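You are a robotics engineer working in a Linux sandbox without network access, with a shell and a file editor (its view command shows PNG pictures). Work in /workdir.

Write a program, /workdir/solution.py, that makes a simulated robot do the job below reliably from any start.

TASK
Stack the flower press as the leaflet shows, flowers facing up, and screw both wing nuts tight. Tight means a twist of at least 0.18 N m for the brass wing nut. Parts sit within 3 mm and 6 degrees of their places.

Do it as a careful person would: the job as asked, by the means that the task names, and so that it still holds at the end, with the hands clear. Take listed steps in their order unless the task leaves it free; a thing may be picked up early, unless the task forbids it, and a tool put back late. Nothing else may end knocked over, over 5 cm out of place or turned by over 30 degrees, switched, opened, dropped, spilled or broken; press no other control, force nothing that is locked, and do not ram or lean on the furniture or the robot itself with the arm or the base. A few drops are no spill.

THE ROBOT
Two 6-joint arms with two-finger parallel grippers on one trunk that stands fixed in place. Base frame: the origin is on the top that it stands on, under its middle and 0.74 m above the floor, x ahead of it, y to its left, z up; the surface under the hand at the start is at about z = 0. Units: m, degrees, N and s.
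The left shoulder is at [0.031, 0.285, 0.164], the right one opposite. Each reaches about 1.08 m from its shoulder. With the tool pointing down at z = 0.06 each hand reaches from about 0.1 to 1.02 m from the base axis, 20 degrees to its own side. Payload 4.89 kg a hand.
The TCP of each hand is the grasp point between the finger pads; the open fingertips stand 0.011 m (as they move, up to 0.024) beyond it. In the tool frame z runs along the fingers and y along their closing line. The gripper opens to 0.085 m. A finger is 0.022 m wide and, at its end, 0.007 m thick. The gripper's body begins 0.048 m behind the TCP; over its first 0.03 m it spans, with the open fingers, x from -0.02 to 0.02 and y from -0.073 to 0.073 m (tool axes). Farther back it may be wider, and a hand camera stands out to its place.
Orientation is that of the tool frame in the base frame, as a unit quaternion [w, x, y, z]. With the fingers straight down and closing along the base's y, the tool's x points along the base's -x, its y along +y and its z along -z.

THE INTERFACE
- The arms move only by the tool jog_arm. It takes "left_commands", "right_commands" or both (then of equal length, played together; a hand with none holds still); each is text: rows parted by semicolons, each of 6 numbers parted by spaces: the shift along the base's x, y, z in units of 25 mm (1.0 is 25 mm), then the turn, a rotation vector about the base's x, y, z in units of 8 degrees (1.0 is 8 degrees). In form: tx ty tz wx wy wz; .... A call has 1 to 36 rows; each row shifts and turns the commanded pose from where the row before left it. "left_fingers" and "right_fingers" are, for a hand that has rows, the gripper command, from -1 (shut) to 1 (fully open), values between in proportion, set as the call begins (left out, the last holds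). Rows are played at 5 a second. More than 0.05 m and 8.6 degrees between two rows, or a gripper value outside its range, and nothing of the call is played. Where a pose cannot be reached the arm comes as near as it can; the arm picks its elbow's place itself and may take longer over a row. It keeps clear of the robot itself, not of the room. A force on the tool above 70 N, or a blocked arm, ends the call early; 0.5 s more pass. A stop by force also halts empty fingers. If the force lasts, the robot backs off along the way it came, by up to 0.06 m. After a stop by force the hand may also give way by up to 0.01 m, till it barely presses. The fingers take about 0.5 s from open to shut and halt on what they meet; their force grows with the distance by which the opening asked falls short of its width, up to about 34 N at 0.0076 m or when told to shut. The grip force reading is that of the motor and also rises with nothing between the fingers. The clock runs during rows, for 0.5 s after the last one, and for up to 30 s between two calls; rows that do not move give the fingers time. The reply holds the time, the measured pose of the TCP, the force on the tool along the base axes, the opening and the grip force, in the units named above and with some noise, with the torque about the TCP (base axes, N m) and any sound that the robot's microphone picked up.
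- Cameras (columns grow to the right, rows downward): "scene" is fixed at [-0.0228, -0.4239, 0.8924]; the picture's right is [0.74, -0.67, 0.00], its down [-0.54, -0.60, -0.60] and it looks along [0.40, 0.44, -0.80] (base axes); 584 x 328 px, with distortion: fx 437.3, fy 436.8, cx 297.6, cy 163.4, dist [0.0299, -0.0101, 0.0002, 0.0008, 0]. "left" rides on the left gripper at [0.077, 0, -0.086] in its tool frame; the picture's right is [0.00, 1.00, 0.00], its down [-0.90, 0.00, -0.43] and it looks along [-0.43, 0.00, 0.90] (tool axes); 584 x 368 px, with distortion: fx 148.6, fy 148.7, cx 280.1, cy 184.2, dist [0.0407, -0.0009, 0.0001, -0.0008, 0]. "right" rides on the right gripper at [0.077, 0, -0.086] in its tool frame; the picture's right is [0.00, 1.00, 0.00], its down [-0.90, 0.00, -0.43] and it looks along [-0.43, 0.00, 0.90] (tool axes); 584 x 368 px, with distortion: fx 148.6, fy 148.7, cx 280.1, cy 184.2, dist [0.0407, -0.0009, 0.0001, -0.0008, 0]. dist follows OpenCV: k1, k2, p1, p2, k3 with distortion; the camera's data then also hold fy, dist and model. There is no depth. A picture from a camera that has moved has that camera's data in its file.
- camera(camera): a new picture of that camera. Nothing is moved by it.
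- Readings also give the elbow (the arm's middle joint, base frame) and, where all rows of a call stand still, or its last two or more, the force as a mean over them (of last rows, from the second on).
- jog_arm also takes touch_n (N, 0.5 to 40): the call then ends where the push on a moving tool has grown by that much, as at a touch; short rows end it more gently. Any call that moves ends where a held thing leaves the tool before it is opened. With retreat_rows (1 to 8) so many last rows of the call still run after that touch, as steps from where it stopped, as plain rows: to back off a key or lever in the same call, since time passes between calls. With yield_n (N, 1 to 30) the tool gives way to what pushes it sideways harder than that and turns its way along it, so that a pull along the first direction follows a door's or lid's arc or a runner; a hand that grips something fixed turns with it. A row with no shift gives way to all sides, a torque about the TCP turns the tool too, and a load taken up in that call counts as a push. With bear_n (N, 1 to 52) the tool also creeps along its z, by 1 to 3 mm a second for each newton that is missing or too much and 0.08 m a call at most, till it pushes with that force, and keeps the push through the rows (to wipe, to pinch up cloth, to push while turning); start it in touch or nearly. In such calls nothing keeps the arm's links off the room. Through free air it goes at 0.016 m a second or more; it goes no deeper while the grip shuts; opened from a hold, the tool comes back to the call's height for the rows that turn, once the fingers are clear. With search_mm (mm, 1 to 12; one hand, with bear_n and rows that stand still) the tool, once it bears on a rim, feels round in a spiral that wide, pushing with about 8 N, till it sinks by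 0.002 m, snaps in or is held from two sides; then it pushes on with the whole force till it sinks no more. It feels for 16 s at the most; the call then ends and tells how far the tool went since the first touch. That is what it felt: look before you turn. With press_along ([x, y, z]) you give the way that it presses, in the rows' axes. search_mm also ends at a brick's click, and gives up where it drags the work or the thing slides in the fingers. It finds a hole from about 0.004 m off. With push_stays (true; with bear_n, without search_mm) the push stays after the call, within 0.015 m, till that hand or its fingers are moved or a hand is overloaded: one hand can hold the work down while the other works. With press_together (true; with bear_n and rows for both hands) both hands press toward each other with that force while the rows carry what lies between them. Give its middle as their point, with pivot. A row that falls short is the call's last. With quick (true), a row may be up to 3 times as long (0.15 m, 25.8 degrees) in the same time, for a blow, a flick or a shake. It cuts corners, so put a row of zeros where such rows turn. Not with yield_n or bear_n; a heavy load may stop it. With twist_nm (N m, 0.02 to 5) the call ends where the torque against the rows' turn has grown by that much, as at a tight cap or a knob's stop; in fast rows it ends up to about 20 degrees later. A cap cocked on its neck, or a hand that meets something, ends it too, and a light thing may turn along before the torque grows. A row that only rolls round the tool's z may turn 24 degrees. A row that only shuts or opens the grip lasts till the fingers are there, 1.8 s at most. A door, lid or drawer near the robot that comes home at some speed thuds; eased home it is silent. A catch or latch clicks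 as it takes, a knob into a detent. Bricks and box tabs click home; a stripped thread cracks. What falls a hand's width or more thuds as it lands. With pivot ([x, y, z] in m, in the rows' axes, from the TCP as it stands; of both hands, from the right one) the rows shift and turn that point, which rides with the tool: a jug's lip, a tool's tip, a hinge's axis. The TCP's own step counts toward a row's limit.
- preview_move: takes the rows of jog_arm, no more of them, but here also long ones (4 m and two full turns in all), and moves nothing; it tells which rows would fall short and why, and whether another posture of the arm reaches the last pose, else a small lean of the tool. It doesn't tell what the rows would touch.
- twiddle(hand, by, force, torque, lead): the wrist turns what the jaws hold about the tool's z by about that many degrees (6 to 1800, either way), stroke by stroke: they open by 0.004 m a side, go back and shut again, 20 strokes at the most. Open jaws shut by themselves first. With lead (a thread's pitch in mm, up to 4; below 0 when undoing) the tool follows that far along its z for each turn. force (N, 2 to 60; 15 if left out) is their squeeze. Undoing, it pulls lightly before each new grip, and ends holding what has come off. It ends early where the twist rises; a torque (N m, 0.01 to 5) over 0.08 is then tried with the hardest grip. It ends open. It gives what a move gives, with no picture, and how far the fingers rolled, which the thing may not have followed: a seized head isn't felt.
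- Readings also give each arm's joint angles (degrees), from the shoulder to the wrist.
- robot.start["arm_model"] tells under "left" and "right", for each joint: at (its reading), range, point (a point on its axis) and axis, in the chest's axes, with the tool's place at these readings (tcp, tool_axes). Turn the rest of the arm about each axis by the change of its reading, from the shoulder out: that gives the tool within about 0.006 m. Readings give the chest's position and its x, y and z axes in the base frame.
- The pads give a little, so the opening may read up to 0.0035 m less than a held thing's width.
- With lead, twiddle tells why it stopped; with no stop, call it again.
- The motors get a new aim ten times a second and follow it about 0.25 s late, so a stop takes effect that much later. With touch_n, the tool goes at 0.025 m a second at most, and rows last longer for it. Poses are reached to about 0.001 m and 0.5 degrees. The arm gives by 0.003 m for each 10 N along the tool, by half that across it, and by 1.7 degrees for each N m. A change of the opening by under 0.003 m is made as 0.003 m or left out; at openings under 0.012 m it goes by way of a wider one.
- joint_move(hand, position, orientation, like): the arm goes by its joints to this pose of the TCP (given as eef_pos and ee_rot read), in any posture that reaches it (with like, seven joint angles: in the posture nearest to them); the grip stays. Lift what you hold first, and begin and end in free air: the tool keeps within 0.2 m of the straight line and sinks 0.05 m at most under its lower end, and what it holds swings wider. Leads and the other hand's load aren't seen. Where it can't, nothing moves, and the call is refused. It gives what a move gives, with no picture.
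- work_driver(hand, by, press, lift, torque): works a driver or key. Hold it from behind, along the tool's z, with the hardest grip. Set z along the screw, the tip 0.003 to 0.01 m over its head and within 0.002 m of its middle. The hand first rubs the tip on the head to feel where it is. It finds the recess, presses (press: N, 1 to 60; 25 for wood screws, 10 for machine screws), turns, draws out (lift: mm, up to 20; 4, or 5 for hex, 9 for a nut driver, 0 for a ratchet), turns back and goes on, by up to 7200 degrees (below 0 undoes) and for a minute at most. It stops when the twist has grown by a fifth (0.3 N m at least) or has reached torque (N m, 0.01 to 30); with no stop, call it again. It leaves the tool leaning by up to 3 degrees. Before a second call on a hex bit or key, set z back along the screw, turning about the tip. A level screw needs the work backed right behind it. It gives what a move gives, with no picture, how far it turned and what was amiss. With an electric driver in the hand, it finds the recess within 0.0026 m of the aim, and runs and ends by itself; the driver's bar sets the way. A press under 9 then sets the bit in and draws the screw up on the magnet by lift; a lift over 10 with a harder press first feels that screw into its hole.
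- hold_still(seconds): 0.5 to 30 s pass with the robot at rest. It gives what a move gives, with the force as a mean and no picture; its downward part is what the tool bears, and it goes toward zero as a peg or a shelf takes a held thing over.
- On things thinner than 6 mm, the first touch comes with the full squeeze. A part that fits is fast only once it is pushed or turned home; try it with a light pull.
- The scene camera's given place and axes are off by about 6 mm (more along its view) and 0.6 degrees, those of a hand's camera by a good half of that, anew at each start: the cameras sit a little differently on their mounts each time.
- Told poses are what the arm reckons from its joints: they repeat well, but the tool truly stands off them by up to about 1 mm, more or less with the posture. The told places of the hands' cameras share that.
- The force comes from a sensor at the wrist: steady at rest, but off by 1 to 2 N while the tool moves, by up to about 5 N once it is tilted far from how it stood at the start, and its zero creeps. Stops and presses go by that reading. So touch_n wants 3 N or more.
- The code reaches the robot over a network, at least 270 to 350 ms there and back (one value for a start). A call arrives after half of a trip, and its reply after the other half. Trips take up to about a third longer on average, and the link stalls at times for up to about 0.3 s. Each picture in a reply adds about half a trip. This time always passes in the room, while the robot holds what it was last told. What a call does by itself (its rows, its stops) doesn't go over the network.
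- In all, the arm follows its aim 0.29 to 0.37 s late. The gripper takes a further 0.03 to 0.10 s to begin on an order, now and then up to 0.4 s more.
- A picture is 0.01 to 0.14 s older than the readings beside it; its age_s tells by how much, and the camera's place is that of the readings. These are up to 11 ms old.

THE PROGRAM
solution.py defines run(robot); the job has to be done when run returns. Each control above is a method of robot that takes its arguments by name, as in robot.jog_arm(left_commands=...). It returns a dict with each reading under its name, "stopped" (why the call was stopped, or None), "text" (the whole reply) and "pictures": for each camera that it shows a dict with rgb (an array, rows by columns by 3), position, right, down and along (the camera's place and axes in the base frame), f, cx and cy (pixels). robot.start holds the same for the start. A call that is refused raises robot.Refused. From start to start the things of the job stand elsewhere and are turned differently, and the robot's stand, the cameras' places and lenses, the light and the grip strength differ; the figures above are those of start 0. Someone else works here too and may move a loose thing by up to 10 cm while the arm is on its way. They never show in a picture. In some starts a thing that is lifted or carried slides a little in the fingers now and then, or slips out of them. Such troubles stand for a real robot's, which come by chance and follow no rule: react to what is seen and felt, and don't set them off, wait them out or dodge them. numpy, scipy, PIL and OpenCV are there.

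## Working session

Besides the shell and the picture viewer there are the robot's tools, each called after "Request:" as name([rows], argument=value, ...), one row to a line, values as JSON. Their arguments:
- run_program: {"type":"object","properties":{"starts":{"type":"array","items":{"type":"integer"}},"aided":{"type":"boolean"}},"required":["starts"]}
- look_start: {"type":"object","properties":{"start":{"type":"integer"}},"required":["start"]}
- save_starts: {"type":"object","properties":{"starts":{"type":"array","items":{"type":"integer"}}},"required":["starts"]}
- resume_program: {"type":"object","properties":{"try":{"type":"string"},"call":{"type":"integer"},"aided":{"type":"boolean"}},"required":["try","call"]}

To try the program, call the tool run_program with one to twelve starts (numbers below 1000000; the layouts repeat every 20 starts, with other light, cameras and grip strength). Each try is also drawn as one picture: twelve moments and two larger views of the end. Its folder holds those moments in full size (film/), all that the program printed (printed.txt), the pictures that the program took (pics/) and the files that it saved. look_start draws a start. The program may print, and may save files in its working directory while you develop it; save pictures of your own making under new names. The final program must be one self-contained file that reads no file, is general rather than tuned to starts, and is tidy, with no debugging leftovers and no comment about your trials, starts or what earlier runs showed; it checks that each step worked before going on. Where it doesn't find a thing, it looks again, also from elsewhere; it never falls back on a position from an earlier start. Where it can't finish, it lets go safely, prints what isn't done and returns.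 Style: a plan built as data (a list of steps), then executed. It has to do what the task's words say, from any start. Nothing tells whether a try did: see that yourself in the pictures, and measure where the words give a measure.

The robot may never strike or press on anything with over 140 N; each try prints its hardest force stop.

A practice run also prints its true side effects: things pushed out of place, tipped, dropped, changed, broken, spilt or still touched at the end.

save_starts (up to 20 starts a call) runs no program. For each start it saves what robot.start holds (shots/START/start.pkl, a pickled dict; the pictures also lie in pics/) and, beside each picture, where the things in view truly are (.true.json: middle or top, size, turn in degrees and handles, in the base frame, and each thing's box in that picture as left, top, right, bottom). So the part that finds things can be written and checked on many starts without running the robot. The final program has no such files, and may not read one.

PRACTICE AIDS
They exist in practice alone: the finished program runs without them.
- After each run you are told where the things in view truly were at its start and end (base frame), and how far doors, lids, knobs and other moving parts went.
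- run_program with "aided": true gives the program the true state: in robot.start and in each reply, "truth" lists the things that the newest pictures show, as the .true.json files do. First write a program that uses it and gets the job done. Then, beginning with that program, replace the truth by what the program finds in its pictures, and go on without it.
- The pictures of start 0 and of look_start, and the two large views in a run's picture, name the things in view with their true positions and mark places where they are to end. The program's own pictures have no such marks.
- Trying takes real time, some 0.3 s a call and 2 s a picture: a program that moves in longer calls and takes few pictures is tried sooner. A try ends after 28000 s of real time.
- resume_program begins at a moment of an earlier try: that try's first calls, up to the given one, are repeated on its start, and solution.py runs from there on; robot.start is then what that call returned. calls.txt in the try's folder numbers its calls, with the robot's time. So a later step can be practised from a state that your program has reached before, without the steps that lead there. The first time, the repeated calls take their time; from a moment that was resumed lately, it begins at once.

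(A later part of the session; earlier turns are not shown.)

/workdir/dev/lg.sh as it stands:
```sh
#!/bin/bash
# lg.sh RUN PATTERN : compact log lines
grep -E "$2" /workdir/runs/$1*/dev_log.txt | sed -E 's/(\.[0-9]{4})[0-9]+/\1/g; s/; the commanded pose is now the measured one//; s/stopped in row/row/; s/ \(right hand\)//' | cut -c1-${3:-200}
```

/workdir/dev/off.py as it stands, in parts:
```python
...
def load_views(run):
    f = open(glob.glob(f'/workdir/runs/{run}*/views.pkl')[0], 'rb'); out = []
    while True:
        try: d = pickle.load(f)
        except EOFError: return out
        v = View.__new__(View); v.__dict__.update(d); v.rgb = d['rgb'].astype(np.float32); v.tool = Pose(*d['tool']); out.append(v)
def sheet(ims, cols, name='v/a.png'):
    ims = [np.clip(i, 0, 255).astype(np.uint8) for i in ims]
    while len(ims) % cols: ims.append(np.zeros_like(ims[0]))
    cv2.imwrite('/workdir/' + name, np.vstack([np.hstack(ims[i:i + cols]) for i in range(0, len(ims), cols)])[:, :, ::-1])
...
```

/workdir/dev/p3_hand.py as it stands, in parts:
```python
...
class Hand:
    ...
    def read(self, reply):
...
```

```bash
cd /workdir && grep -h "leaflet \[" runs/016_start*/dev_log.txt | tr '\n' ' '; echo; dev/lg.sh 016_start61 "." 200 | sed -n '/stack the white/,$p' | grep -v "print" | head -60; dev/lg.sh 016_start66 "." 200 | sed -n '/stack the yellow/,$p' | grep -v "  print" | head -50
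```

```text
#48 leaflet [0.0336 0.0000 0.0000] -0.01699 0.9319 #48 leaflet [0.0338 0.0000 0.0000] -0.1866 0.9429 #48 leaflet [0.0330 0.0000 0.0000] 0.08168 0.9464 #48 leaflet [0.0330 -0.0000 0.0000] 0.04259 0.9478 #48 leaflet [0.0330 0.0000 0.0000] -0.006307 0.9253 #48 leaflet [0.0286 0.0000 0.0000] -0.3037 0.9168 #48 leaflet [0.0326 0.0000 0.0000] -0.06851 0.9477 #48 leaflet [0.0360 0.0000 0.0000] 0.3271 0.9297 #48 leaflet [0.0356 -0.0000 0.0000] 0.03524 0.9491 #48 leaflet [0.0334 -0.0000 0.0000] -0.2545 0.9307 #48 leaflet [0.0336 0.0000 0.0000] 0.06878 0.9401 #48 leaflet [0.0322 0.0000 0.0000] -1.052 0.943 
#144 STEP stack the white pad 257.4
#151 sight white pad P([0.2198 0.3192 0.0292] yaw 89.8 tilt 0.6) 1
#151    face white pad [137.82 138.81 138.87] False
#154 close P([0.2198 0.3192 0.0292] yaw 89.9 tilt 0.4) 0.9714
#159    felt False [0.2217 -0.0840 -0.1785]
#164    took 0.052 0.0521 False [-0.2769 0.5171 -0.0785] [-0.1000 -0.5000 -0.1000]
#165   STOP jog_arm row 12: the held thing left the tool
#165 TROUBLE stack the white pad the part slipped out of the fingers
#168 STEP stack the white pad 295.2
#175 sight white pad P([0.2197 0.3208 0.0391] yaw 86.2 tilt 8.8) 0.1375
#184   candidate white pad P([0.4568 0.0852 0.0210] yaw 135.8 tilt 0.0) 0.2115
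#184   candidate white pad P([0.2050 0.1417 0.0239] yaw 89.9 tilt 0.0) 0.5395
#184    face white pad [188.55 188.95 186.30] True
#184   candidate white pad P([0.4545 0.0033 0.0238] yaw 132.9 tilt 0.0) 0.2222
#184   candidate white pad P([0.5636 0.1678 0.0594] yaw 69.4 tilt 0.0) 0.0333
#184   candidate white pad P([0.4366 0.0023 0.0593] yaw 128.1 tilt 0.0) 0.3333
#184   candidate white pad P([0.4338 0.0890 0.0661] yaw 134.7 tilt 0.0) 0.3208
#184   candidate white pad P([0.5438 0.1686 0.0780] yaw 69.4 tilt 0.0) 0.0666
#184   candidate white pad P([0.4269 0.0121 0.0736] yaw 125.3 tilt 0.0) 0.3409
#184   candidate white pad P([0.4346 0.0971 0.0732] yaw 126.0 tilt 0.0) 0.2593
#193   candidate white pad P([0.4601 0.0792 0.0252] yaw 136.4 tilt 0.0) 0.35
#193   candidate white pad P([0.2203 0.1296 0.0497] yaw 89.0 tilt 0.0) 0.25
#193   candidate white pad P([0.4510 -0.0084 0.0242] yaw 137.3 tilt 0.0) 0.3
#193   candidate white pad P([0.2188 0.1228 0.0988] yaw 89.6 tilt 0.0) 0.1863
#193   candidate white pad P([0.4369 0.0875 0.0570] yaw 123.3 tilt 0.0) 0.2766
#193   candidate white pad P([0.4327 -0.0164 0.0597] yaw 135.6 tilt 0.0) 0.3784
#193   candidate white pad P([0.4210 -0.0216 0.0798] yaw 119.7 tilt 0.0) 0.3667
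#193   candidate white pad P([0.4159 0.0600 0.0787] yaw 129.0 tilt 0.0) 0.3269
#193   candidate white pad P([0.2217 0.1309 0.0875] yaw 89.6 tilt 0.0) 0.38
#202   candidate white pad P([0.4481 0.0999 0.0261] yaw 141.1 tilt 0.0) 0.2545
#202   candidate white pad P([0.4583 -0.0039 0.0068] yaw 145.4 tilt 0.0) 0.1852
#202   candidate white pad P([0.5777 0.1611 0.0243] yaw 66.2 tilt 0.0) 0.1667
#202   candidate white pad P([0.4855 0.1688 0.0554] yaw 113.7 tilt 0.0) 0.2
#202   candidate white pad P([0.5605 0.1678 0.0586] yaw 64.7 tilt 0.0) 0.2
#202   candidate white pad P([0.4350 0.0084 0.0631] yaw 130.4 tilt 0.0) 0.35
#202   candidate white pad P([0.5940 0.0820 0.0790] yaw 40.0 tilt 0.0) 0.0666
#202   candidate white pad P([0.4823 0.1545 0.0568] yaw 113.1 tilt 0.0) 0.2708
#202   candidate white pad P([0.4366 -0.0039 0.0818] yaw 125.1 tilt 0.0) 0.3125
#202 TROUBLE stack the white pad the white pad is not in sight with its face up
#205 STEP stack the white pad 366.6
#212 sight white pad P([0.2210 0.3240 0.0317] yaw 80.0 tilt 3.5) 0.125
#221   candidate white pad P([0.4590 0.0879 0.0148] yaw 135.5 tilt 0.0) 0.2308
#221   candidate white pad P([0.1991 0.1425 0.0089] yaw 89.9 tilt 0.0) 0.5395
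#221    face white pad [193.87 194.15 191.78] True
#221   candidate white pad P([0.4531 -0.0000 0.0236] yaw 136.7 tilt 0.0) 0.2432
#221   candidate white pad P([0.5640 0.1682 0.0613] yaw 68.9 tilt 0.0) 0.1
#221   candidate white pad P([0.4218 0.0826 0.0805] yaw 133.8 tilt 0.0) 0.2241
#221   candidate white pad P([0.4376 0.0013 0.0596] yaw 128.4 tilt 0.0) 0.4333
#221    face white pad [113.38 114.22 120.23] True
#221   candidate white pad P([0.5446 0.1597 0.0756] yaw 69.1 tilt 0.0) 0.1
#221   candidate white pad P([0.4285 0.0127 0.0774] yaw 123.9 tilt 0.0) 0.3023
#221   candidate white pad P([0.4595 0.1656 0.0788] yaw 116.0 tilt 0.0) 0.2333
#230   candidate white pad P([0.4497 0.0879 0.0234] yaw 135.9 tilt 0.0) 0.325
#230   candidate white pad P([0.2254 0.1308 0.0300] yaw 89.7 tilt 0.0) 0.4074
#230    face white pad [200.71 201.80 204.04] False
#230   candidate white pad P([0.4519 -0.0050 0.0242] yaw 135.2 tilt 0.0) 0.325
#236 sight white pad P([0.2194 0.1416 0.0351] yaw 89.6 tilt 47.4) 0.821
#236    face white pad [138.72 139.37 138.23] False
#236 TROUBLE stack the white pad there is no room for the fingers
#239 STEP stack the white pad 429.7
#48 STEP stack the yellow pad 99.2
#55 sight yellow pad P([0.2201 -0.1393 0.0289] yaw 89.9 tilt 0.5) 1
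#55    face yellow pad [147.81 132.44 71.19] True
#58 close P([0.2201 -0.1394 0.0289] yaw 89.9 tilt 0.2) 1
#63    felt False [0.4055 -0.1378 0.3215]
#68    took 0.052 0.052 False [0.4053 -0.3378 -0.5785] [0.4000 -0.2000 0.1000]
#71 held [0.1856 0.2118 -3.19] [1.72 -0.9200 0.0705] 0.8125 0.052
#72   STOP jog_arm row 2: the held thing left the tool
#72 TROUBLE stack the yellow pad the part slipped out of the fingers
#75 STEP stack the yellow pad 144.2
#82 sight yellow pad P([0.2248 -0.1463 0.0312] yaw 87.4 tilt 7.0) 0.1914
#91   candidate yellow pad P([0.2630 0.0895 0.0398] yaw 89.4 tilt 0.0) 0.5132
#91    face yellow pad [231.82 214.27 124.77] True
#97 sight yellow pad P([0.2715 0.0936 0.0299] yaw 93.5 tilt 5.3) 0.4383
#97   candidate yellow pad P([0.2631 0.0895 0.0398] yaw 89.4 tilt 0.0) 0.5132
#97    face yellow pad [231.83 214.27 124.80] True
#103 sight yellow pad P([0.2643 0.0955 0.0365] yaw 88.6 tilt 3.6) 0.2927
#103   candidate yellow pad P([0.2726 0.0996 0.0982] yaw 85.5 tilt 0.0) 0.3289
#112   candidate yellow pad P([0.2671 0.0933 0.0300] yaw 90.0 tilt 0.0) 0.6731
#112    face yellow pad [209.16 189.18 108.41] True
#118 sight yellow pad P([0.2703 0.0904 0.0299] yaw 93.1 tilt 7.9) 0.4226
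#118   candidate yellow pad P([0.2671 0.0932 0.0305] yaw 90.0 tilt 0.0) 0.6538
#118    face yellow pad [209.25 189.47 108.66] True
#124 sight yellow pad P([0.2715 0.0943 0.0179] yaw 94.7 tilt 36.2) 0.1474
#124   candidate yellow pad P([0.2555 0.0977 0.0879] yaw 95.1 tilt 0.0) 0.6842
#124    face yellow pad [208.32 190.53 110.53] True
#130 sight yellow pad P([0.2583 0.0978 0.0763] yaw 94.1 tilt 10.6) 0.2975
#139   candidate yellow pad P([0.2600 0.1004 0.0234] yaw 84.1 tilt 0.0) 0.45
#139    face yellow pad [155.41 132.46 75.11] True
#145 sight yellow pad P([0.2557 0.0910 0.0473] yaw 87.2 tilt 3.5) 0.2733
#145   candidate yellow pad P([0.2654 0.1079 0.0336] yaw 83.4 tilt 0.0) 0.525
#145    face yellow pad [151.74 131.02 71.27] True
#151 sight yellow pad P([0.2644 0.1209 0.0378] yaw 85.7 tilt 11.7) 0.2138
#151   candidate yellow pad P([0.2710 0.1003 0.0789] yaw 82.2 tilt 0.0) 0.75
#151    face yellow pad [175.90 156.14 89.10] True
#157 sight yellow pad P([0.2675 0.0978 0.0822] yaw 87.0 tilt 8.4) 0.4201
#157 TROUBLE stack the yellow pad the yellow pad is not in sight with its face up
#160 STEP stack the yellow pad 297.6
#167 sight yellow pad P([0.2176 -0.1374 0.0410] yaw 88.7 tilt 45.9) 0.2148
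#176   candidate yellow pad P([0.2622 0.0897 0.0392] yaw 89.4 tilt 0.0) 0.4211
#176    face yellow pad [215.88 199.64 115.96] True
#182 sight yellow pad P([0.2651 0.0945 0.0303] yaw 89.2 tilt 0.9) 0.3133
#182   candidate yellow pad P([0.2621 0.0897 0.0391] yaw 89.4 tilt 0.0) 0.4211
#182    face yellow pad [215.85 199.73 115.96] True
#188 sight yellow pad P([0.2645 0.0950 0.0358] yaw 88.2 tilt 3.2) 0.2744
#188   candidate yellow pad P([0.2652 0.1117 0.0686] yaw 88.1 tilt 0.0) 0.2105
#197   candidate yellow pad P([0.2675 0.0936 0.0297] yaw 89.9 tilt 0.0) 0.6154
#197    face yellow pad [213.04 192.67 110.39] True
#203 sight yellow pad P([0.2710 0.0917 0.0236] yaw 93.6 tilt 10.6) 0.4834
#203   candidate yellow pad P([0.2674 0.0935 0.0302] yaw 89.9 tilt 0.0) 0.6154
```

```bash
cd /workdir && cat > /tmp/a.py <<'E'
exec(open('/workdir/dev/off.py').read())
ims=[]
for s,name in ((61,'white'),(66,'yellow')):
    A=load_views(f'016_start{s}')
    S=[v for v in A if 'surveys' in v.by][3:12]
    P=[v for v in A if 'view_of_plate' in v.by][-2:]
    print([(v.call,v.by) for v in S+P]); print([t for t in A[-1].truth if name in t['name']])
    ims+=[S[1].rgb,S[4].rgb,P[-1].rgb]
sheet(ims,3)
E
python3 /tmp/a.py
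```

```text
[(178, 'look_from<surveys'), (181, 'look_from<surveys'), (184, 'look_from<surveys'), (187, 'look_from<surveys'), (190, 'look_from<surveys'), (193, 'look_from<surveys'), (196, 'look_from<surveys'), (199, 'look_from<surveys'), (202, 'look_from<surveys'), (283, 'look_from<view_of_plate'), (286, 'look_from<view_of_plate')]
[{'name': 'white cover pad', 'centre': [0.22, 0.142, 0.034], 'size': [0.18, 0.052, 0.008], 'yaw': -90.0, 'tilt': 51, 'foot_top_z': [0.011, 0.056]}]
[(85, 'look_from<surveys'), (88, 'look_from<surveys'), (91, 'look_from<surveys'), (106, 'look_from<surveys'), (109, 'look_from<surveys'), (112, 'look_from<surveys'), (133, 'look_from<surveys'), (136, 'look_from<surveys'), (139, 'look_from<surveys'), (622, 'look_from<view_of_plate'), (625, 'look_from<view_of_plate')]
[{'name': 'yellow blotter pad', 'centre': [0.264, 0.093, 0.059], 'size': [0.18, 0.052, 0.008], 'yaw': -90.0, 'tilt': 18, 'foot_top_z': [0.028, 0.091]}]
```

View /workdir/v/a.png

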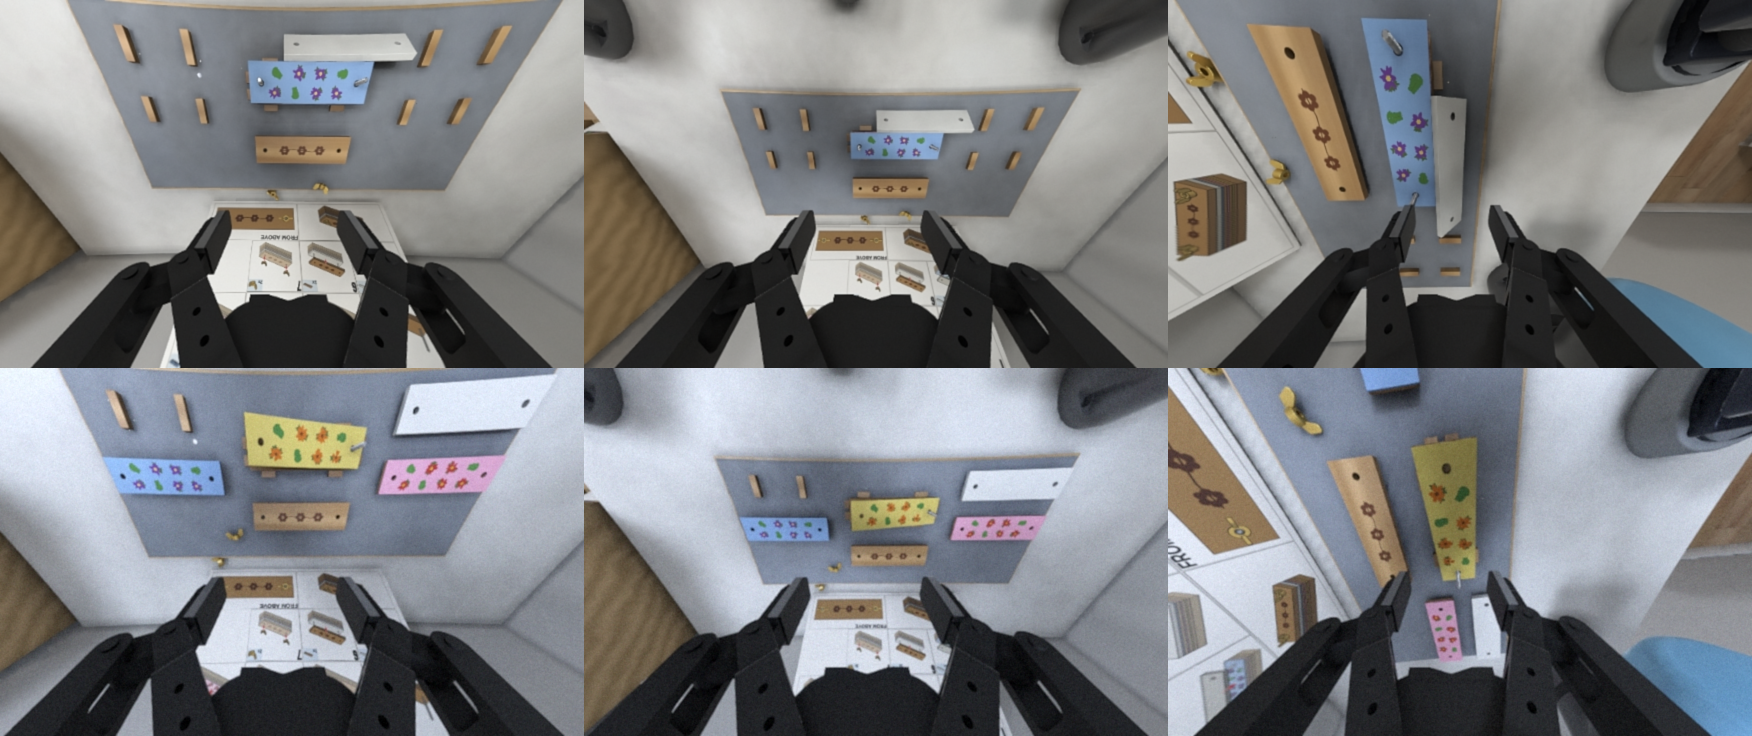

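```bash
cd /workdir; wc -l dev/p[0-9]*.py; cat dev/p1_geom.py; cat dev/p2_vision.py
```

```text
  118 dev/p1_geom.py
  315 dev/p2_vision.py
  138 dev/p2b_nut.py
  149 dev/p3_hand.py
  173 dev/p3b_bench.py
  542 dev/p4_task.py
   51 dev/p5_run.py
 1486 total
"""Stack the flower press as its leaflet shows and screw both wing nuts tight."""
import functools
import itertools
import math
from dataclasses import dataclass, field, replace
from typing import Callable

import cv2
import numpy as np
from scipy.optimize import least_squares
from scipy.spatial.transform import Rotation

MM = 0.001
X, Y, Z = np.eye(3)

# The kit.
PLATE_LENGTH, PLATE_WIDTH = 180 * MM, 52 * MM
HOLE_OFFSET, HOLE_RADIUS = 72 * MM, 3.7 * MM
BOSS_RADIUS, BOSS_HEIGHT, WING_THICKNESS = 7.5 * MM, 8.7 * MM, 3.5 * MM
WING_OUTLINE = np.array([[5.5, 0.9], [14.85, 5], [17.3, 16.45], [15.55, 18.6], [11, 18.5],
                         [5.5, 9.3]]) * MM
THREAD_PITCH = 1 * MM
BOARD_SIZE, BOARD_TOP, BASE_SETBACK = (300 * MM, 680 * MM), 11 * MM, 55 * MM
RISER_SIZE, RISER_TOP, RISER_OFFSET = (12 * MM, 42 * MM), 21 * MM, 45 * MM
BOLT_TOP = 79 * MM
LEAFLET_SLOPE = math.tan(math.radians(27))
WORK_AREA = (0.10, -0.45), (0.62, 0.52)

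# The hand, in its tool frame.
DOWN = np.diag([-1.0, 1.0, -1.0])
FULL_OPENING = 85 * MM
FINGER_HALF_WIDTH = 11 * MM
CAMERA_PLACE = np.array([77, 0, -86]) * MM
CAMERA_AXES = np.array([[0, -0.9028, -0.43], [1, 0, 0], [0, -0.43, 0.9028]])


def turn(axis, degrees):
    """The rotation matrix for a turn about an axis."""
    return Rotation.from_rotvec(unit(axis) * math.radians(degrees)).as_matrix()


def from_rotvec(vector):
    return Rotation.from_rotvec(vector).as_matrix()


def to_rotvec(matrix):
    """The rotation vector of a matrix, in degrees."""
    return Rotation.from_matrix(matrix).as_rotvec(degrees=True)


def unit(vector):
    vector = np.asarray(vector, float)
    return vector / np.maximum(np.linalg.norm(vector, axis=-1, keepdims=True), 1e-12)


def angle_between(one, other):
    return math.degrees(math.acos(np.clip(unit(one) @ unit(other), -1, 1)))


def heading(vector):
    return math.degrees(math.atan2(vector[1], vector[0]))


def wrap(degrees, period=360.0):
    return (degrees + period / 2) % period - period / 2


def tip_reach(opening):
    """How far the fingertips stand beyond the TCP; they swing forward as they shut."""
    swing = 37 * MM - (FULL_OPENING - opening) / 2
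    return math.sqrt((57.5 * MM) ** 2 - swing ** 2) - 33 * MM


@dataclass
class Pose:
    """A place and an orientation, whose columns are the frame's axes."""
    p: np.ndarray
    R: np.ndarray = field(default_factory=lambda: np.eye(3))

    def __matmul__(self, other):
        return Pose(self.p + self.R @ other.p, self.R @ other.R)

    def inverse(self):
        return Pose(-self.R.T @ self.p, self.R.T)

    def to_world(self, points):
        return np.asarray(points) @ self.R.T + self.p

    def to_local(self, points):
        return (np.asarray(points) - self.p) @ self.R

    def nudged(self, step):
        """Shifted by step[:3] and turned about its own origin by step[3:] (radians)."""
        return Pose(self.p + step[:3], from_rotvec(step[3:]) @ self.R)

    def shifted(self, shift):
        return Pose(self.p + shift, self.R)

    def advanced(self, distance):
        """Shifted along its own z."""
        return self.shifted(distance * self.R[:, 2])

    def at_height(self, z):
        return Pose(np.array([self.p[0], self.p[1], z]), self.R)

    @property
    def yaw(self):
        return heading(self.R[:, 0])

    @property
    def tilt(self):
        return angle_between(self.R[:, 2], Z)


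def flat_pose(x, y, z, yaw=0.0):
    return Pose(np.array([x, y, z], float), turn(Z, yaw))


class View:
    """A picture of a hand's camera, tied to the tool pose at which it was taken."""

    def __init__(self, picture, tcp, opening, mount):
        self.rgb = picture["rgb"].astype(np.float32)
        self.size = np.array(self.rgb.shape[1::-1])
        self.focal = np.array([picture["f"], picture.get("fy", picture["f"])])
        self.centre = np.array([picture["cx"], picture["cy"]])
        self.dist = np.array(picture.get("dist", np.zeros(5)), float)
        axes = np.column_stack([picture["right"], picture["down"], picture["along"]])
        self.tool = Pose(np.array(tcp), Rotation.from_matrix(axes @ CAMERA_AXES.T).as_matrix())
        self.opening = opening
        self.mount = mount

    def camera(self, mount=None):
        mount = self.mount if mount is None else mount
        return self.tool @ Pose(CAMERA_PLACE, CAMERA_AXES).nudged(mount)

    def project(self, points, mount=None):
        local = self.camera(mount).to_local(points)
        depth = np.maximum(local[..., 2], 1e-3)
        x, y = np.clip(local[..., 0] / depth, -3, 3), np.clip(local[..., 1] / depth, -3, 3)
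        k1, k2, p1, p2, k3 = self.dist
        r2 = x * x + y * y
        radial = 1 + r2 * (k1 + r2 * (k2 + r2 * k3))
        u = x * radial + 2 * p1 * x * y + p2 * (r2 + 2 * x * x)
        v = y * radial + 2 * p2 * x * y + p1 * (r2 + 2 * y * y)
        return np.stack([u, v], -1) * self.focal + self.centre

    def sample(self, pixels, image=None):
        """Interpolated values at an array of rows by columns by 2 pixel places."""
        image = self.rgb if image is None else image
        return cv2.remap(image, pixels.astype(np.float32), None, cv2.INTER_CUBIC,
                         borderMode=cv2.BORDER_REPLICATE)

    def balanced(self):
        """The picture without its colour cast: most of what it shows is grey or white."""
        colours = self.rgb[: self.size[1] * 2 // 3 : 2, ::2].reshape(-1, 3)
        colours = tint(colours[(colours.min(axis=1) > 45) & (colours.max(axis=1) < 250)])[:, :2]
        cast = np.zeros(2)
        for spread in (0.25, 0.15, 0.08, 0.08):
            near = np.linalg.norm(colours - cast, axis=1) < spread
            cast = np.median(colours[near], axis=0) if near.any() else cast
        gains = np.exp([-cast[0], 0, cast[1]])
        return np.minimum(self.rgb * gains / gains.min(), 255).astype(np.float32)

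    def sees(self, points, border=4):
        """Which points lie inside the picture and are not hidden by the hand itself."""
        pixels = self.project(points)
        seen = np.all((pixels > border) & (pixels < self.size - 1 - border), axis=-1)
        seen &= self.camera().to_local(points)[..., 2] > 0.01
        eye = CAMERA_PLACE + self.mount[:3]
        rays = self.tool.to_local(points) - eye
        tip, inner = tip_reach(self.opening) + 3 * MM, self.opening / 2 - 3 * MM
        for x, front in ((20 * MM, -15 * MM), (12 * MM, tip), (0, tip), (-12 * MM, tip)):
            share = (x - eye[0]) / np.minimum(rays[..., 0], -1e-9)
            side = np.abs(eye[1] + share * rays[..., 1])
            ahead = eye[2] + share * rays[..., 2]
            outer = inner + 18 * MM + np.clip(tip - 20 * MM - ahead, 0, 40 * MM)
            fingers = (ahead < front) & (side > inner) & (side < outer)
            body = (ahead < -32 * MM) & (side < outer)
            seen &= ~((share < 1) & (fingers | body))
        return seen


def plate_outline():
    """Points on the edges of a plate's upper face, with the directions that lead off it."""
    points, outward = [], []
    for sign in (-1, 1):
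        for x in np.linspace(-0.47, 0.47, 28) * PLATE_LENGTH:
            points.append([x, sign * PLATE_WIDTH / 2, 0])
            outward.append(sign * Y)
        for y in np.linspace(-0.42, 0.42, 12) * PLATE_WIDTH:
            points.append([sign * PLATE_LENGTH / 2, y, 0])
            outward.append(sign * X)
        for angle in range(0, 360, 30):
            radial = turn(Z, angle) @ X
            points.append(sign * HOLE_OFFSET * X + HOLE_RADIUS * radial)
            outward.append(-radial)
    return np.array(points), np.array(outward)


OUTLINE, OUTWARD = plate_outline()
ON_HOLE = np.abs(OUTLINE[:, 1]) < HOLE_RADIUS * 1.01
ON_HOLE &= np.abs(OUTLINE[:, 0]) < HOLE_OFFSET + HOLE_RADIUS * 1.01
EDGE_BIAS = 0.2  # pixels by which blur may make a bright face look larger or smaller


@dataclass
class Edges:
    """Where a view shows points of a plate's outline, measured across the edge."""
    view: View
    index: np.ndarray
    pixels: np.ndarray
    normals: np.ndarray
    expected: int

    def misfit(self, pose, mount=None):
        drawn = self.view.project(pose.to_world(OUTLINE[self.index]), mount)
        return np.sum((drawn - self.pixels) * self.normals, axis=1)


def find_edges(view, pose, thickness, reach, use=True):
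    """Looks up to reach metres either way for the first colour step off the plate's face."""
    points, outward = pose.to_world(OUTLINE), OUTWARD @ pose.R.T
    pixels = view.project(points)
    along = unit(view.project(points + MM * np.cross(pose.R[:, 2], outward)) - pixels)
    across = view.project(points + MM * outward) - pixels
    normals = unit(across - along * np.sum(across * along, axis=1, keepdims=True))
    scale = np.sum(across * normals, axis=1) / MM
    flank = np.sum((view.project(points - thickness * pose.R[:, 2]) - pixels) * normals, axis=1)
    usable = use & view.sees(points) & view.sees(points + 2 * MM * outward) & (scale > 200)
    if reach < 2 * MM:
        usable &= np.where(ON_HOLE, scale * HOLE_RADIUS > 2.2, (flank < 0.3) | (flank > 3.5))
    else:
        usable &= ~ON_HOLE
    steps = np.arange(-16, 16.01, 0.25)
    line = pixels[:, None] + steps[:, None] * normals[:, None]
    spread = np.where(ON_HOLE, 0.3, 1.0)[:, None, None] * along[:, None]
    profile = sum(view.sample(line + k * spread) for k in (-1, 0, 1)) / 3
    profile = cv2.GaussianBlur(profile, (15, 1), 2.0)
    slope = np.linalg.norm(np.gradient(profile, steps, axis=1), axis=2)
    window = np.abs(steps) <= np.clip(reach * scale, 1.5, 14)[:, None]
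    peak = np.zeros_like(window)
    peak[:, 1:-1] = (slope[:, 1:-1] >= slope[:, :-2]) & (slope[:, 1:-1] > slope[:, 2:])
    strongest = np.max(slope * window, axis=1, keepdims=True)
    peak &= window & (slope > np.maximum(6.0, 0.45 * strongest))
    index = np.flatnonzero(usable & peak.any(axis=1))
    at = np.argmax(peak[index], axis=1)
    before, top, after = (slope[index, at + k] for k in (-1, 0, 1))
    offset = steps[at] + 0.125 * (before - after) / (before - 2 * top + after)
    found = pixels[index] + offset[:, None] * normals[index]
    return Edges(view, index, found, normals[index], int(usable.sum()))


def fit_plate(views, pose, thickness, slack, reaches=(12 * MM, 4 * MM, 1.5 * MM, MM), use=True):
    """Fits a plate's upper face to the views. Slack is the expected error of each of the
    pose's six numbers. Returns the pose and the share of its outline that the views confirm."""
    state, slack = np.zeros(7), np.array([*slack, EDGE_BIAS])
    for reach in reaches:
        edges = [find_edges(view, pose.nudged((state * slack)[:6]), thickness, reach, use)
                 for view in views]

        def misfit(share):
            step = share * slack
            moved = pose.nudged(step[:6])
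            return np.concatenate([e.misfit(moved) + step[6] for e in edges] + [0.3 * share])

        blur = 1.0 if reach > 2 * MM else 0.3
        fit = least_squares(misfit, state, loss="cauchy", f_scale=blur)
        state = fit.x
    confirmed = np.sum(np.abs(fit.fun[:-7]) < 0.6)
    return pose.nudged((state * slack)[:6]), confirmed / max(sum(e.expected for e in edges), 30)


def calibrate(views, plates, mount):
    """Finds how the camera really sits on the hand, from level plates (pose, thickness) seen in
    many views. Changes mount in place and returns the plates' poses and the median misfit."""
    poses = [pose for pose, _ in plates]
    units = np.array([MM, MM, MM, 0.01, 0.01, 0.01])
    for reach in (8 * MM, 4 * MM, 1.5 * MM, MM):
        edges = [(k, find_edges(view, pose, plates[k][1], reach))
                 for k, pose in enumerate(poses) for view in views]
        edges = [(k, e) for k, e in edges if len(e.index) > 8]

        def moved(state):
            return [pose.nudged(units * [x, y, 0, 0, 0, yaw])
                    for pose, (x, y, yaw) in zip(poses, state[7:].reshape(-1, 3))]

        def misfit(state):
            now, trial = moved(state), mount + state[:6] * units
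            return np.concatenate([e.misfit(now[k], trial) + state[6] for k, e in edges]
                                  + [0.01 * state])

        fit = least_squares(misfit, np.zeros(7 + 3 * len(poses)), loss="cauchy",
                            f_scale=1.0 if reach > 2 * MM else 0.3)
        mount += fit.x[:6] * units
        poses = moved(fit.x)
    return poses, float(np.median(np.abs(fit.fun)))


def tint(rgb):
    """A colour's log ratios red over green and green over blue, and its log brightness."""
    logs = np.log(np.maximum(rgb, 0) + 3)
    return np.stack([logs[..., 0] - logs[..., 1], logs[..., 1] - logs[..., 2], logs.mean(-1)], -1)


def tint_distance(rgb, colour):
    """How far colours are from a tint, of which a bright picture may clip some channels."""
    shades = np.exp([colour[0], 0, -colour[1]])
    weakest = np.argmin(shades)
    exposure = np.minimum(rgb[..., weakest] / shades[weakest], 300 / shades.max())
    expected = np.minimum(exposure[..., None] * shades + 3 * (shades - 1), 255)
    return np.linalg.norm((tint(rgb) - tint(expected))[..., :2], axis=-1)


class Map:
    """The work area as seen from above, pieced together from views. It shows the level z, or,
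    given a bench, the surface that far above the bench."""

    CELL = 2 * MM

    def __init__(self, views, z, bench=None):
        xs, ys = (np.arange(a, b, self.CELL) for a, b in zip(*WORK_AREA))
        self.points = np.stack([*np.meshgrid(xs, ys, indexing="ij"),
                                np.full((len(xs), len(ys)), z)], -1)
        if bench:
            self.points[..., 2] += bench.height(self.points)
        self.rgb = np.zeros(self.points.shape, np.float32)
        steepest = np.zeros(self.points.shape[:2])
        for view in views:
            rays = unit(view.camera().p - self.points)
            steep = rays[..., 2] * view.sees(self.points)
            for distance in np.arange(10, 110, 14) * MM if bench else ():
                steep *= bench.clearance(self.points + distance * rays) > 0
            better = steep > steepest
            self.rgb[better] = view.sample(view.project(self.points), view.balanced())[better]
            steepest = np.maximum(steep, steepest)
        self.seen = steepest > 0.4

    def brass_spots(self):
        """The middles of brass blobs of about a wing nut's size."""
        brass = cv2.blur(brassiness(self.rgb) * self.seen, (3, 3))
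        _, labels, stats, _ = cv2.connectedComponentsWithStats(np.uint8(brass > 0.06))
        areas = stats[:, 4] * (self.CELL / MM) ** 2
        return [np.median(self.points[labels == label], axis=0)
                for label, area in enumerate(areas) if 100 < area < 1800]

    def likeness(self, colour):
        """How much each cell looks like a plate of this tint; a neutral one has to be bright."""
        distance = tint_distance(self.rgb, colour)
        if np.linalg.norm(colour) < 0.1:
            return 2 * tint(self.rgb)[..., 2] - 10 * np.maximum(distance - 0.06, 0)
        return np.exp(-0.5 * (distance / (0.05 + 0.12 * np.linalg.norm(colour))) ** 2)

    def plates(self, colour, count):
        """The poses of the best plate-shaped patches of a tint, best first."""
        likeness = self.likeness(colour).astype(np.float32)
        likeness[~self.seen] = np.median(likeness[self.seen])
        rows, columns = likeness.shape
        side = int(math.hypot(rows, columns))
        length, width = (int(size / self.CELL) for size in (PLATE_LENGTH, PLATE_WIDTH))
        best, yaws = np.zeros_like(likeness), np.zeros_like(likeness)
        for yaw in range(0, 180, 5):
            warp = cv2.getRotationMatrix2D((columns / 2, rows / 2), 90 - yaw, 1)
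            warp[:, 2] += (side - columns) / 2, (side - rows) / 2
            turned = cv2.warpAffine(likeness, warp, (side, side), borderMode=cv2.BORDER_REPLICATE)
            inside = cv2.blur(turned, (length - 5, width - 5))
            flanks, ends = cv2.blur(turned, (length - 5, 3)), cv2.blur(turned, (3, width - 5))
            around = [np.roll(flanks, k * (width // 2 + 4), 0) for k in (-1, 1)]
            around += [np.roll(ends, k * (length // 2 + 7), 1) for k in (-1, 1)]
            score = inside - (np.max(around, 0) + np.mean(around, 0)) / 2
            score = cv2.warpAffine(score, warp, (columns, rows), flags=cv2.WARP_INVERSE_MAP)
            yaws[score > best] = yaw
            best = np.maximum(best, score)
        best *= self.seen
        found = []
        while len(found) < count and best.max() > 0.2:
            cell = np.unravel_index(np.argmax(best), best.shape)
            found.append(flat_pose(*self.points[cell], yaws[cell]))
            away = np.abs(found[-1].to_local(self.points))
            best[(away[..., 0] < 0.8 * PLATE_LENGTH) & (away[..., 1] < 0.8 * PLATE_WIDTH)] = 0
        return found


def face_of(view, pose):
    """The colour of a plate's face, and whether its middle strip carries a print."""
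    spots = [[[x, y, 0] for x in np.linspace(-40, 40, 41)] for y in (-21, -9, -5, 0, 5, 9, 21)]
    points = pose.to_world(np.array(spots) * MM)
    colours, seen = view.sample(view.project(points), view.balanced()), view.sees(points)
    if seen[1:-1].sum() < 50:
        return None, False
    strip = tint(colours[1:-1][seen[1:-1]])
    off = np.abs(strip - np.median(strip, axis=0)) / [0.1, 0.15, 0.25]
    log("      print", np.mean(off.max(axis=1) > 1))
    return np.median(colours[seen], axis=0), np.mean(off.max(axis=1) > 1) > 0.1


def bolt_tip(view, guess):
    """The middle of a steel bolt's tip that is seen from straight above, against the wood."""
    steps = np.linspace(-7, 7, 57) * MM
    offsets = np.stack([*np.meshgrid(steps, steps), np.zeros((57, 57))], -1)
    radius = np.linalg.norm(offsets, axis=-1)
    for _ in range(4):
        rgb = view.sample(view.project(guess + offsets), view.balanced())
        warmth = rgb[..., 0] - rgb[..., 2]
        wood = np.median(warmth[(radius > 6 * MM) & (radius < 7 * MM)])
        steel = np.clip((0.8 - warmth / max(wood, 10)) / 0.6, 0, 1) * (radius < 6 * MM)
        if not 12 < steel.sum() * (steps[1] - steps[0]) ** 2 / MM ** 2 < 60:
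            return None
        guess = guess + np.tensordot(steel, offsets, 2) / steel.sum()
    return guess


def find_leaflet(views, edge):
    """The foot line of the leaflet behind the board's edge: where the views agree on its print."""
    across, up = np.meshgrid(np.linspace(-0.2, 0.2, 140), np.linspace(0.005, 0.2, 70))
    face = np.stack([up * LEAFLET_SLOPE, across, up], -1)
    greys = [view.rgb.mean(axis=-1) for view in views]
    seen = np.array([view.sees(edge.to_world(face + 30 * MM * X)) for view in views])

    def agreement(foot):
        images = [view.sample(view.project(foot.to_world(face)), grey)
                  for view, grey in zip(views, greys)]
        prints = seen * [cv2.GaussianBlur(image, (0, 0), 0.8) - cv2.GaussianBlur(image, (0, 0), 4)
                         for image in images]
        squares = np.sum(prints ** 2, axis=0)
        return np.sum(prints.sum(axis=0) ** 2 - squares) / np.sum(squares * (seen.sum(axis=0) - 1))

    foot = edge @ Pose(36 * MM * X)
    for count, gap, yaw in ((12, 3 * MM, 2.0), (3, MM, 0.7), (2, 0.4 * MM, 0.3)):
        foot = max((foot @ flat_pose(i * gap, 0, 0, k * yaw)
                    for i in range(-count, count + 1) for k in range(-2, 3)), key=agreement)
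    log("leaflet", edge.to_local(foot.p), foot.yaw, agreement(foot))
    return foot if agreement(foot) > 0.4 else edge
```

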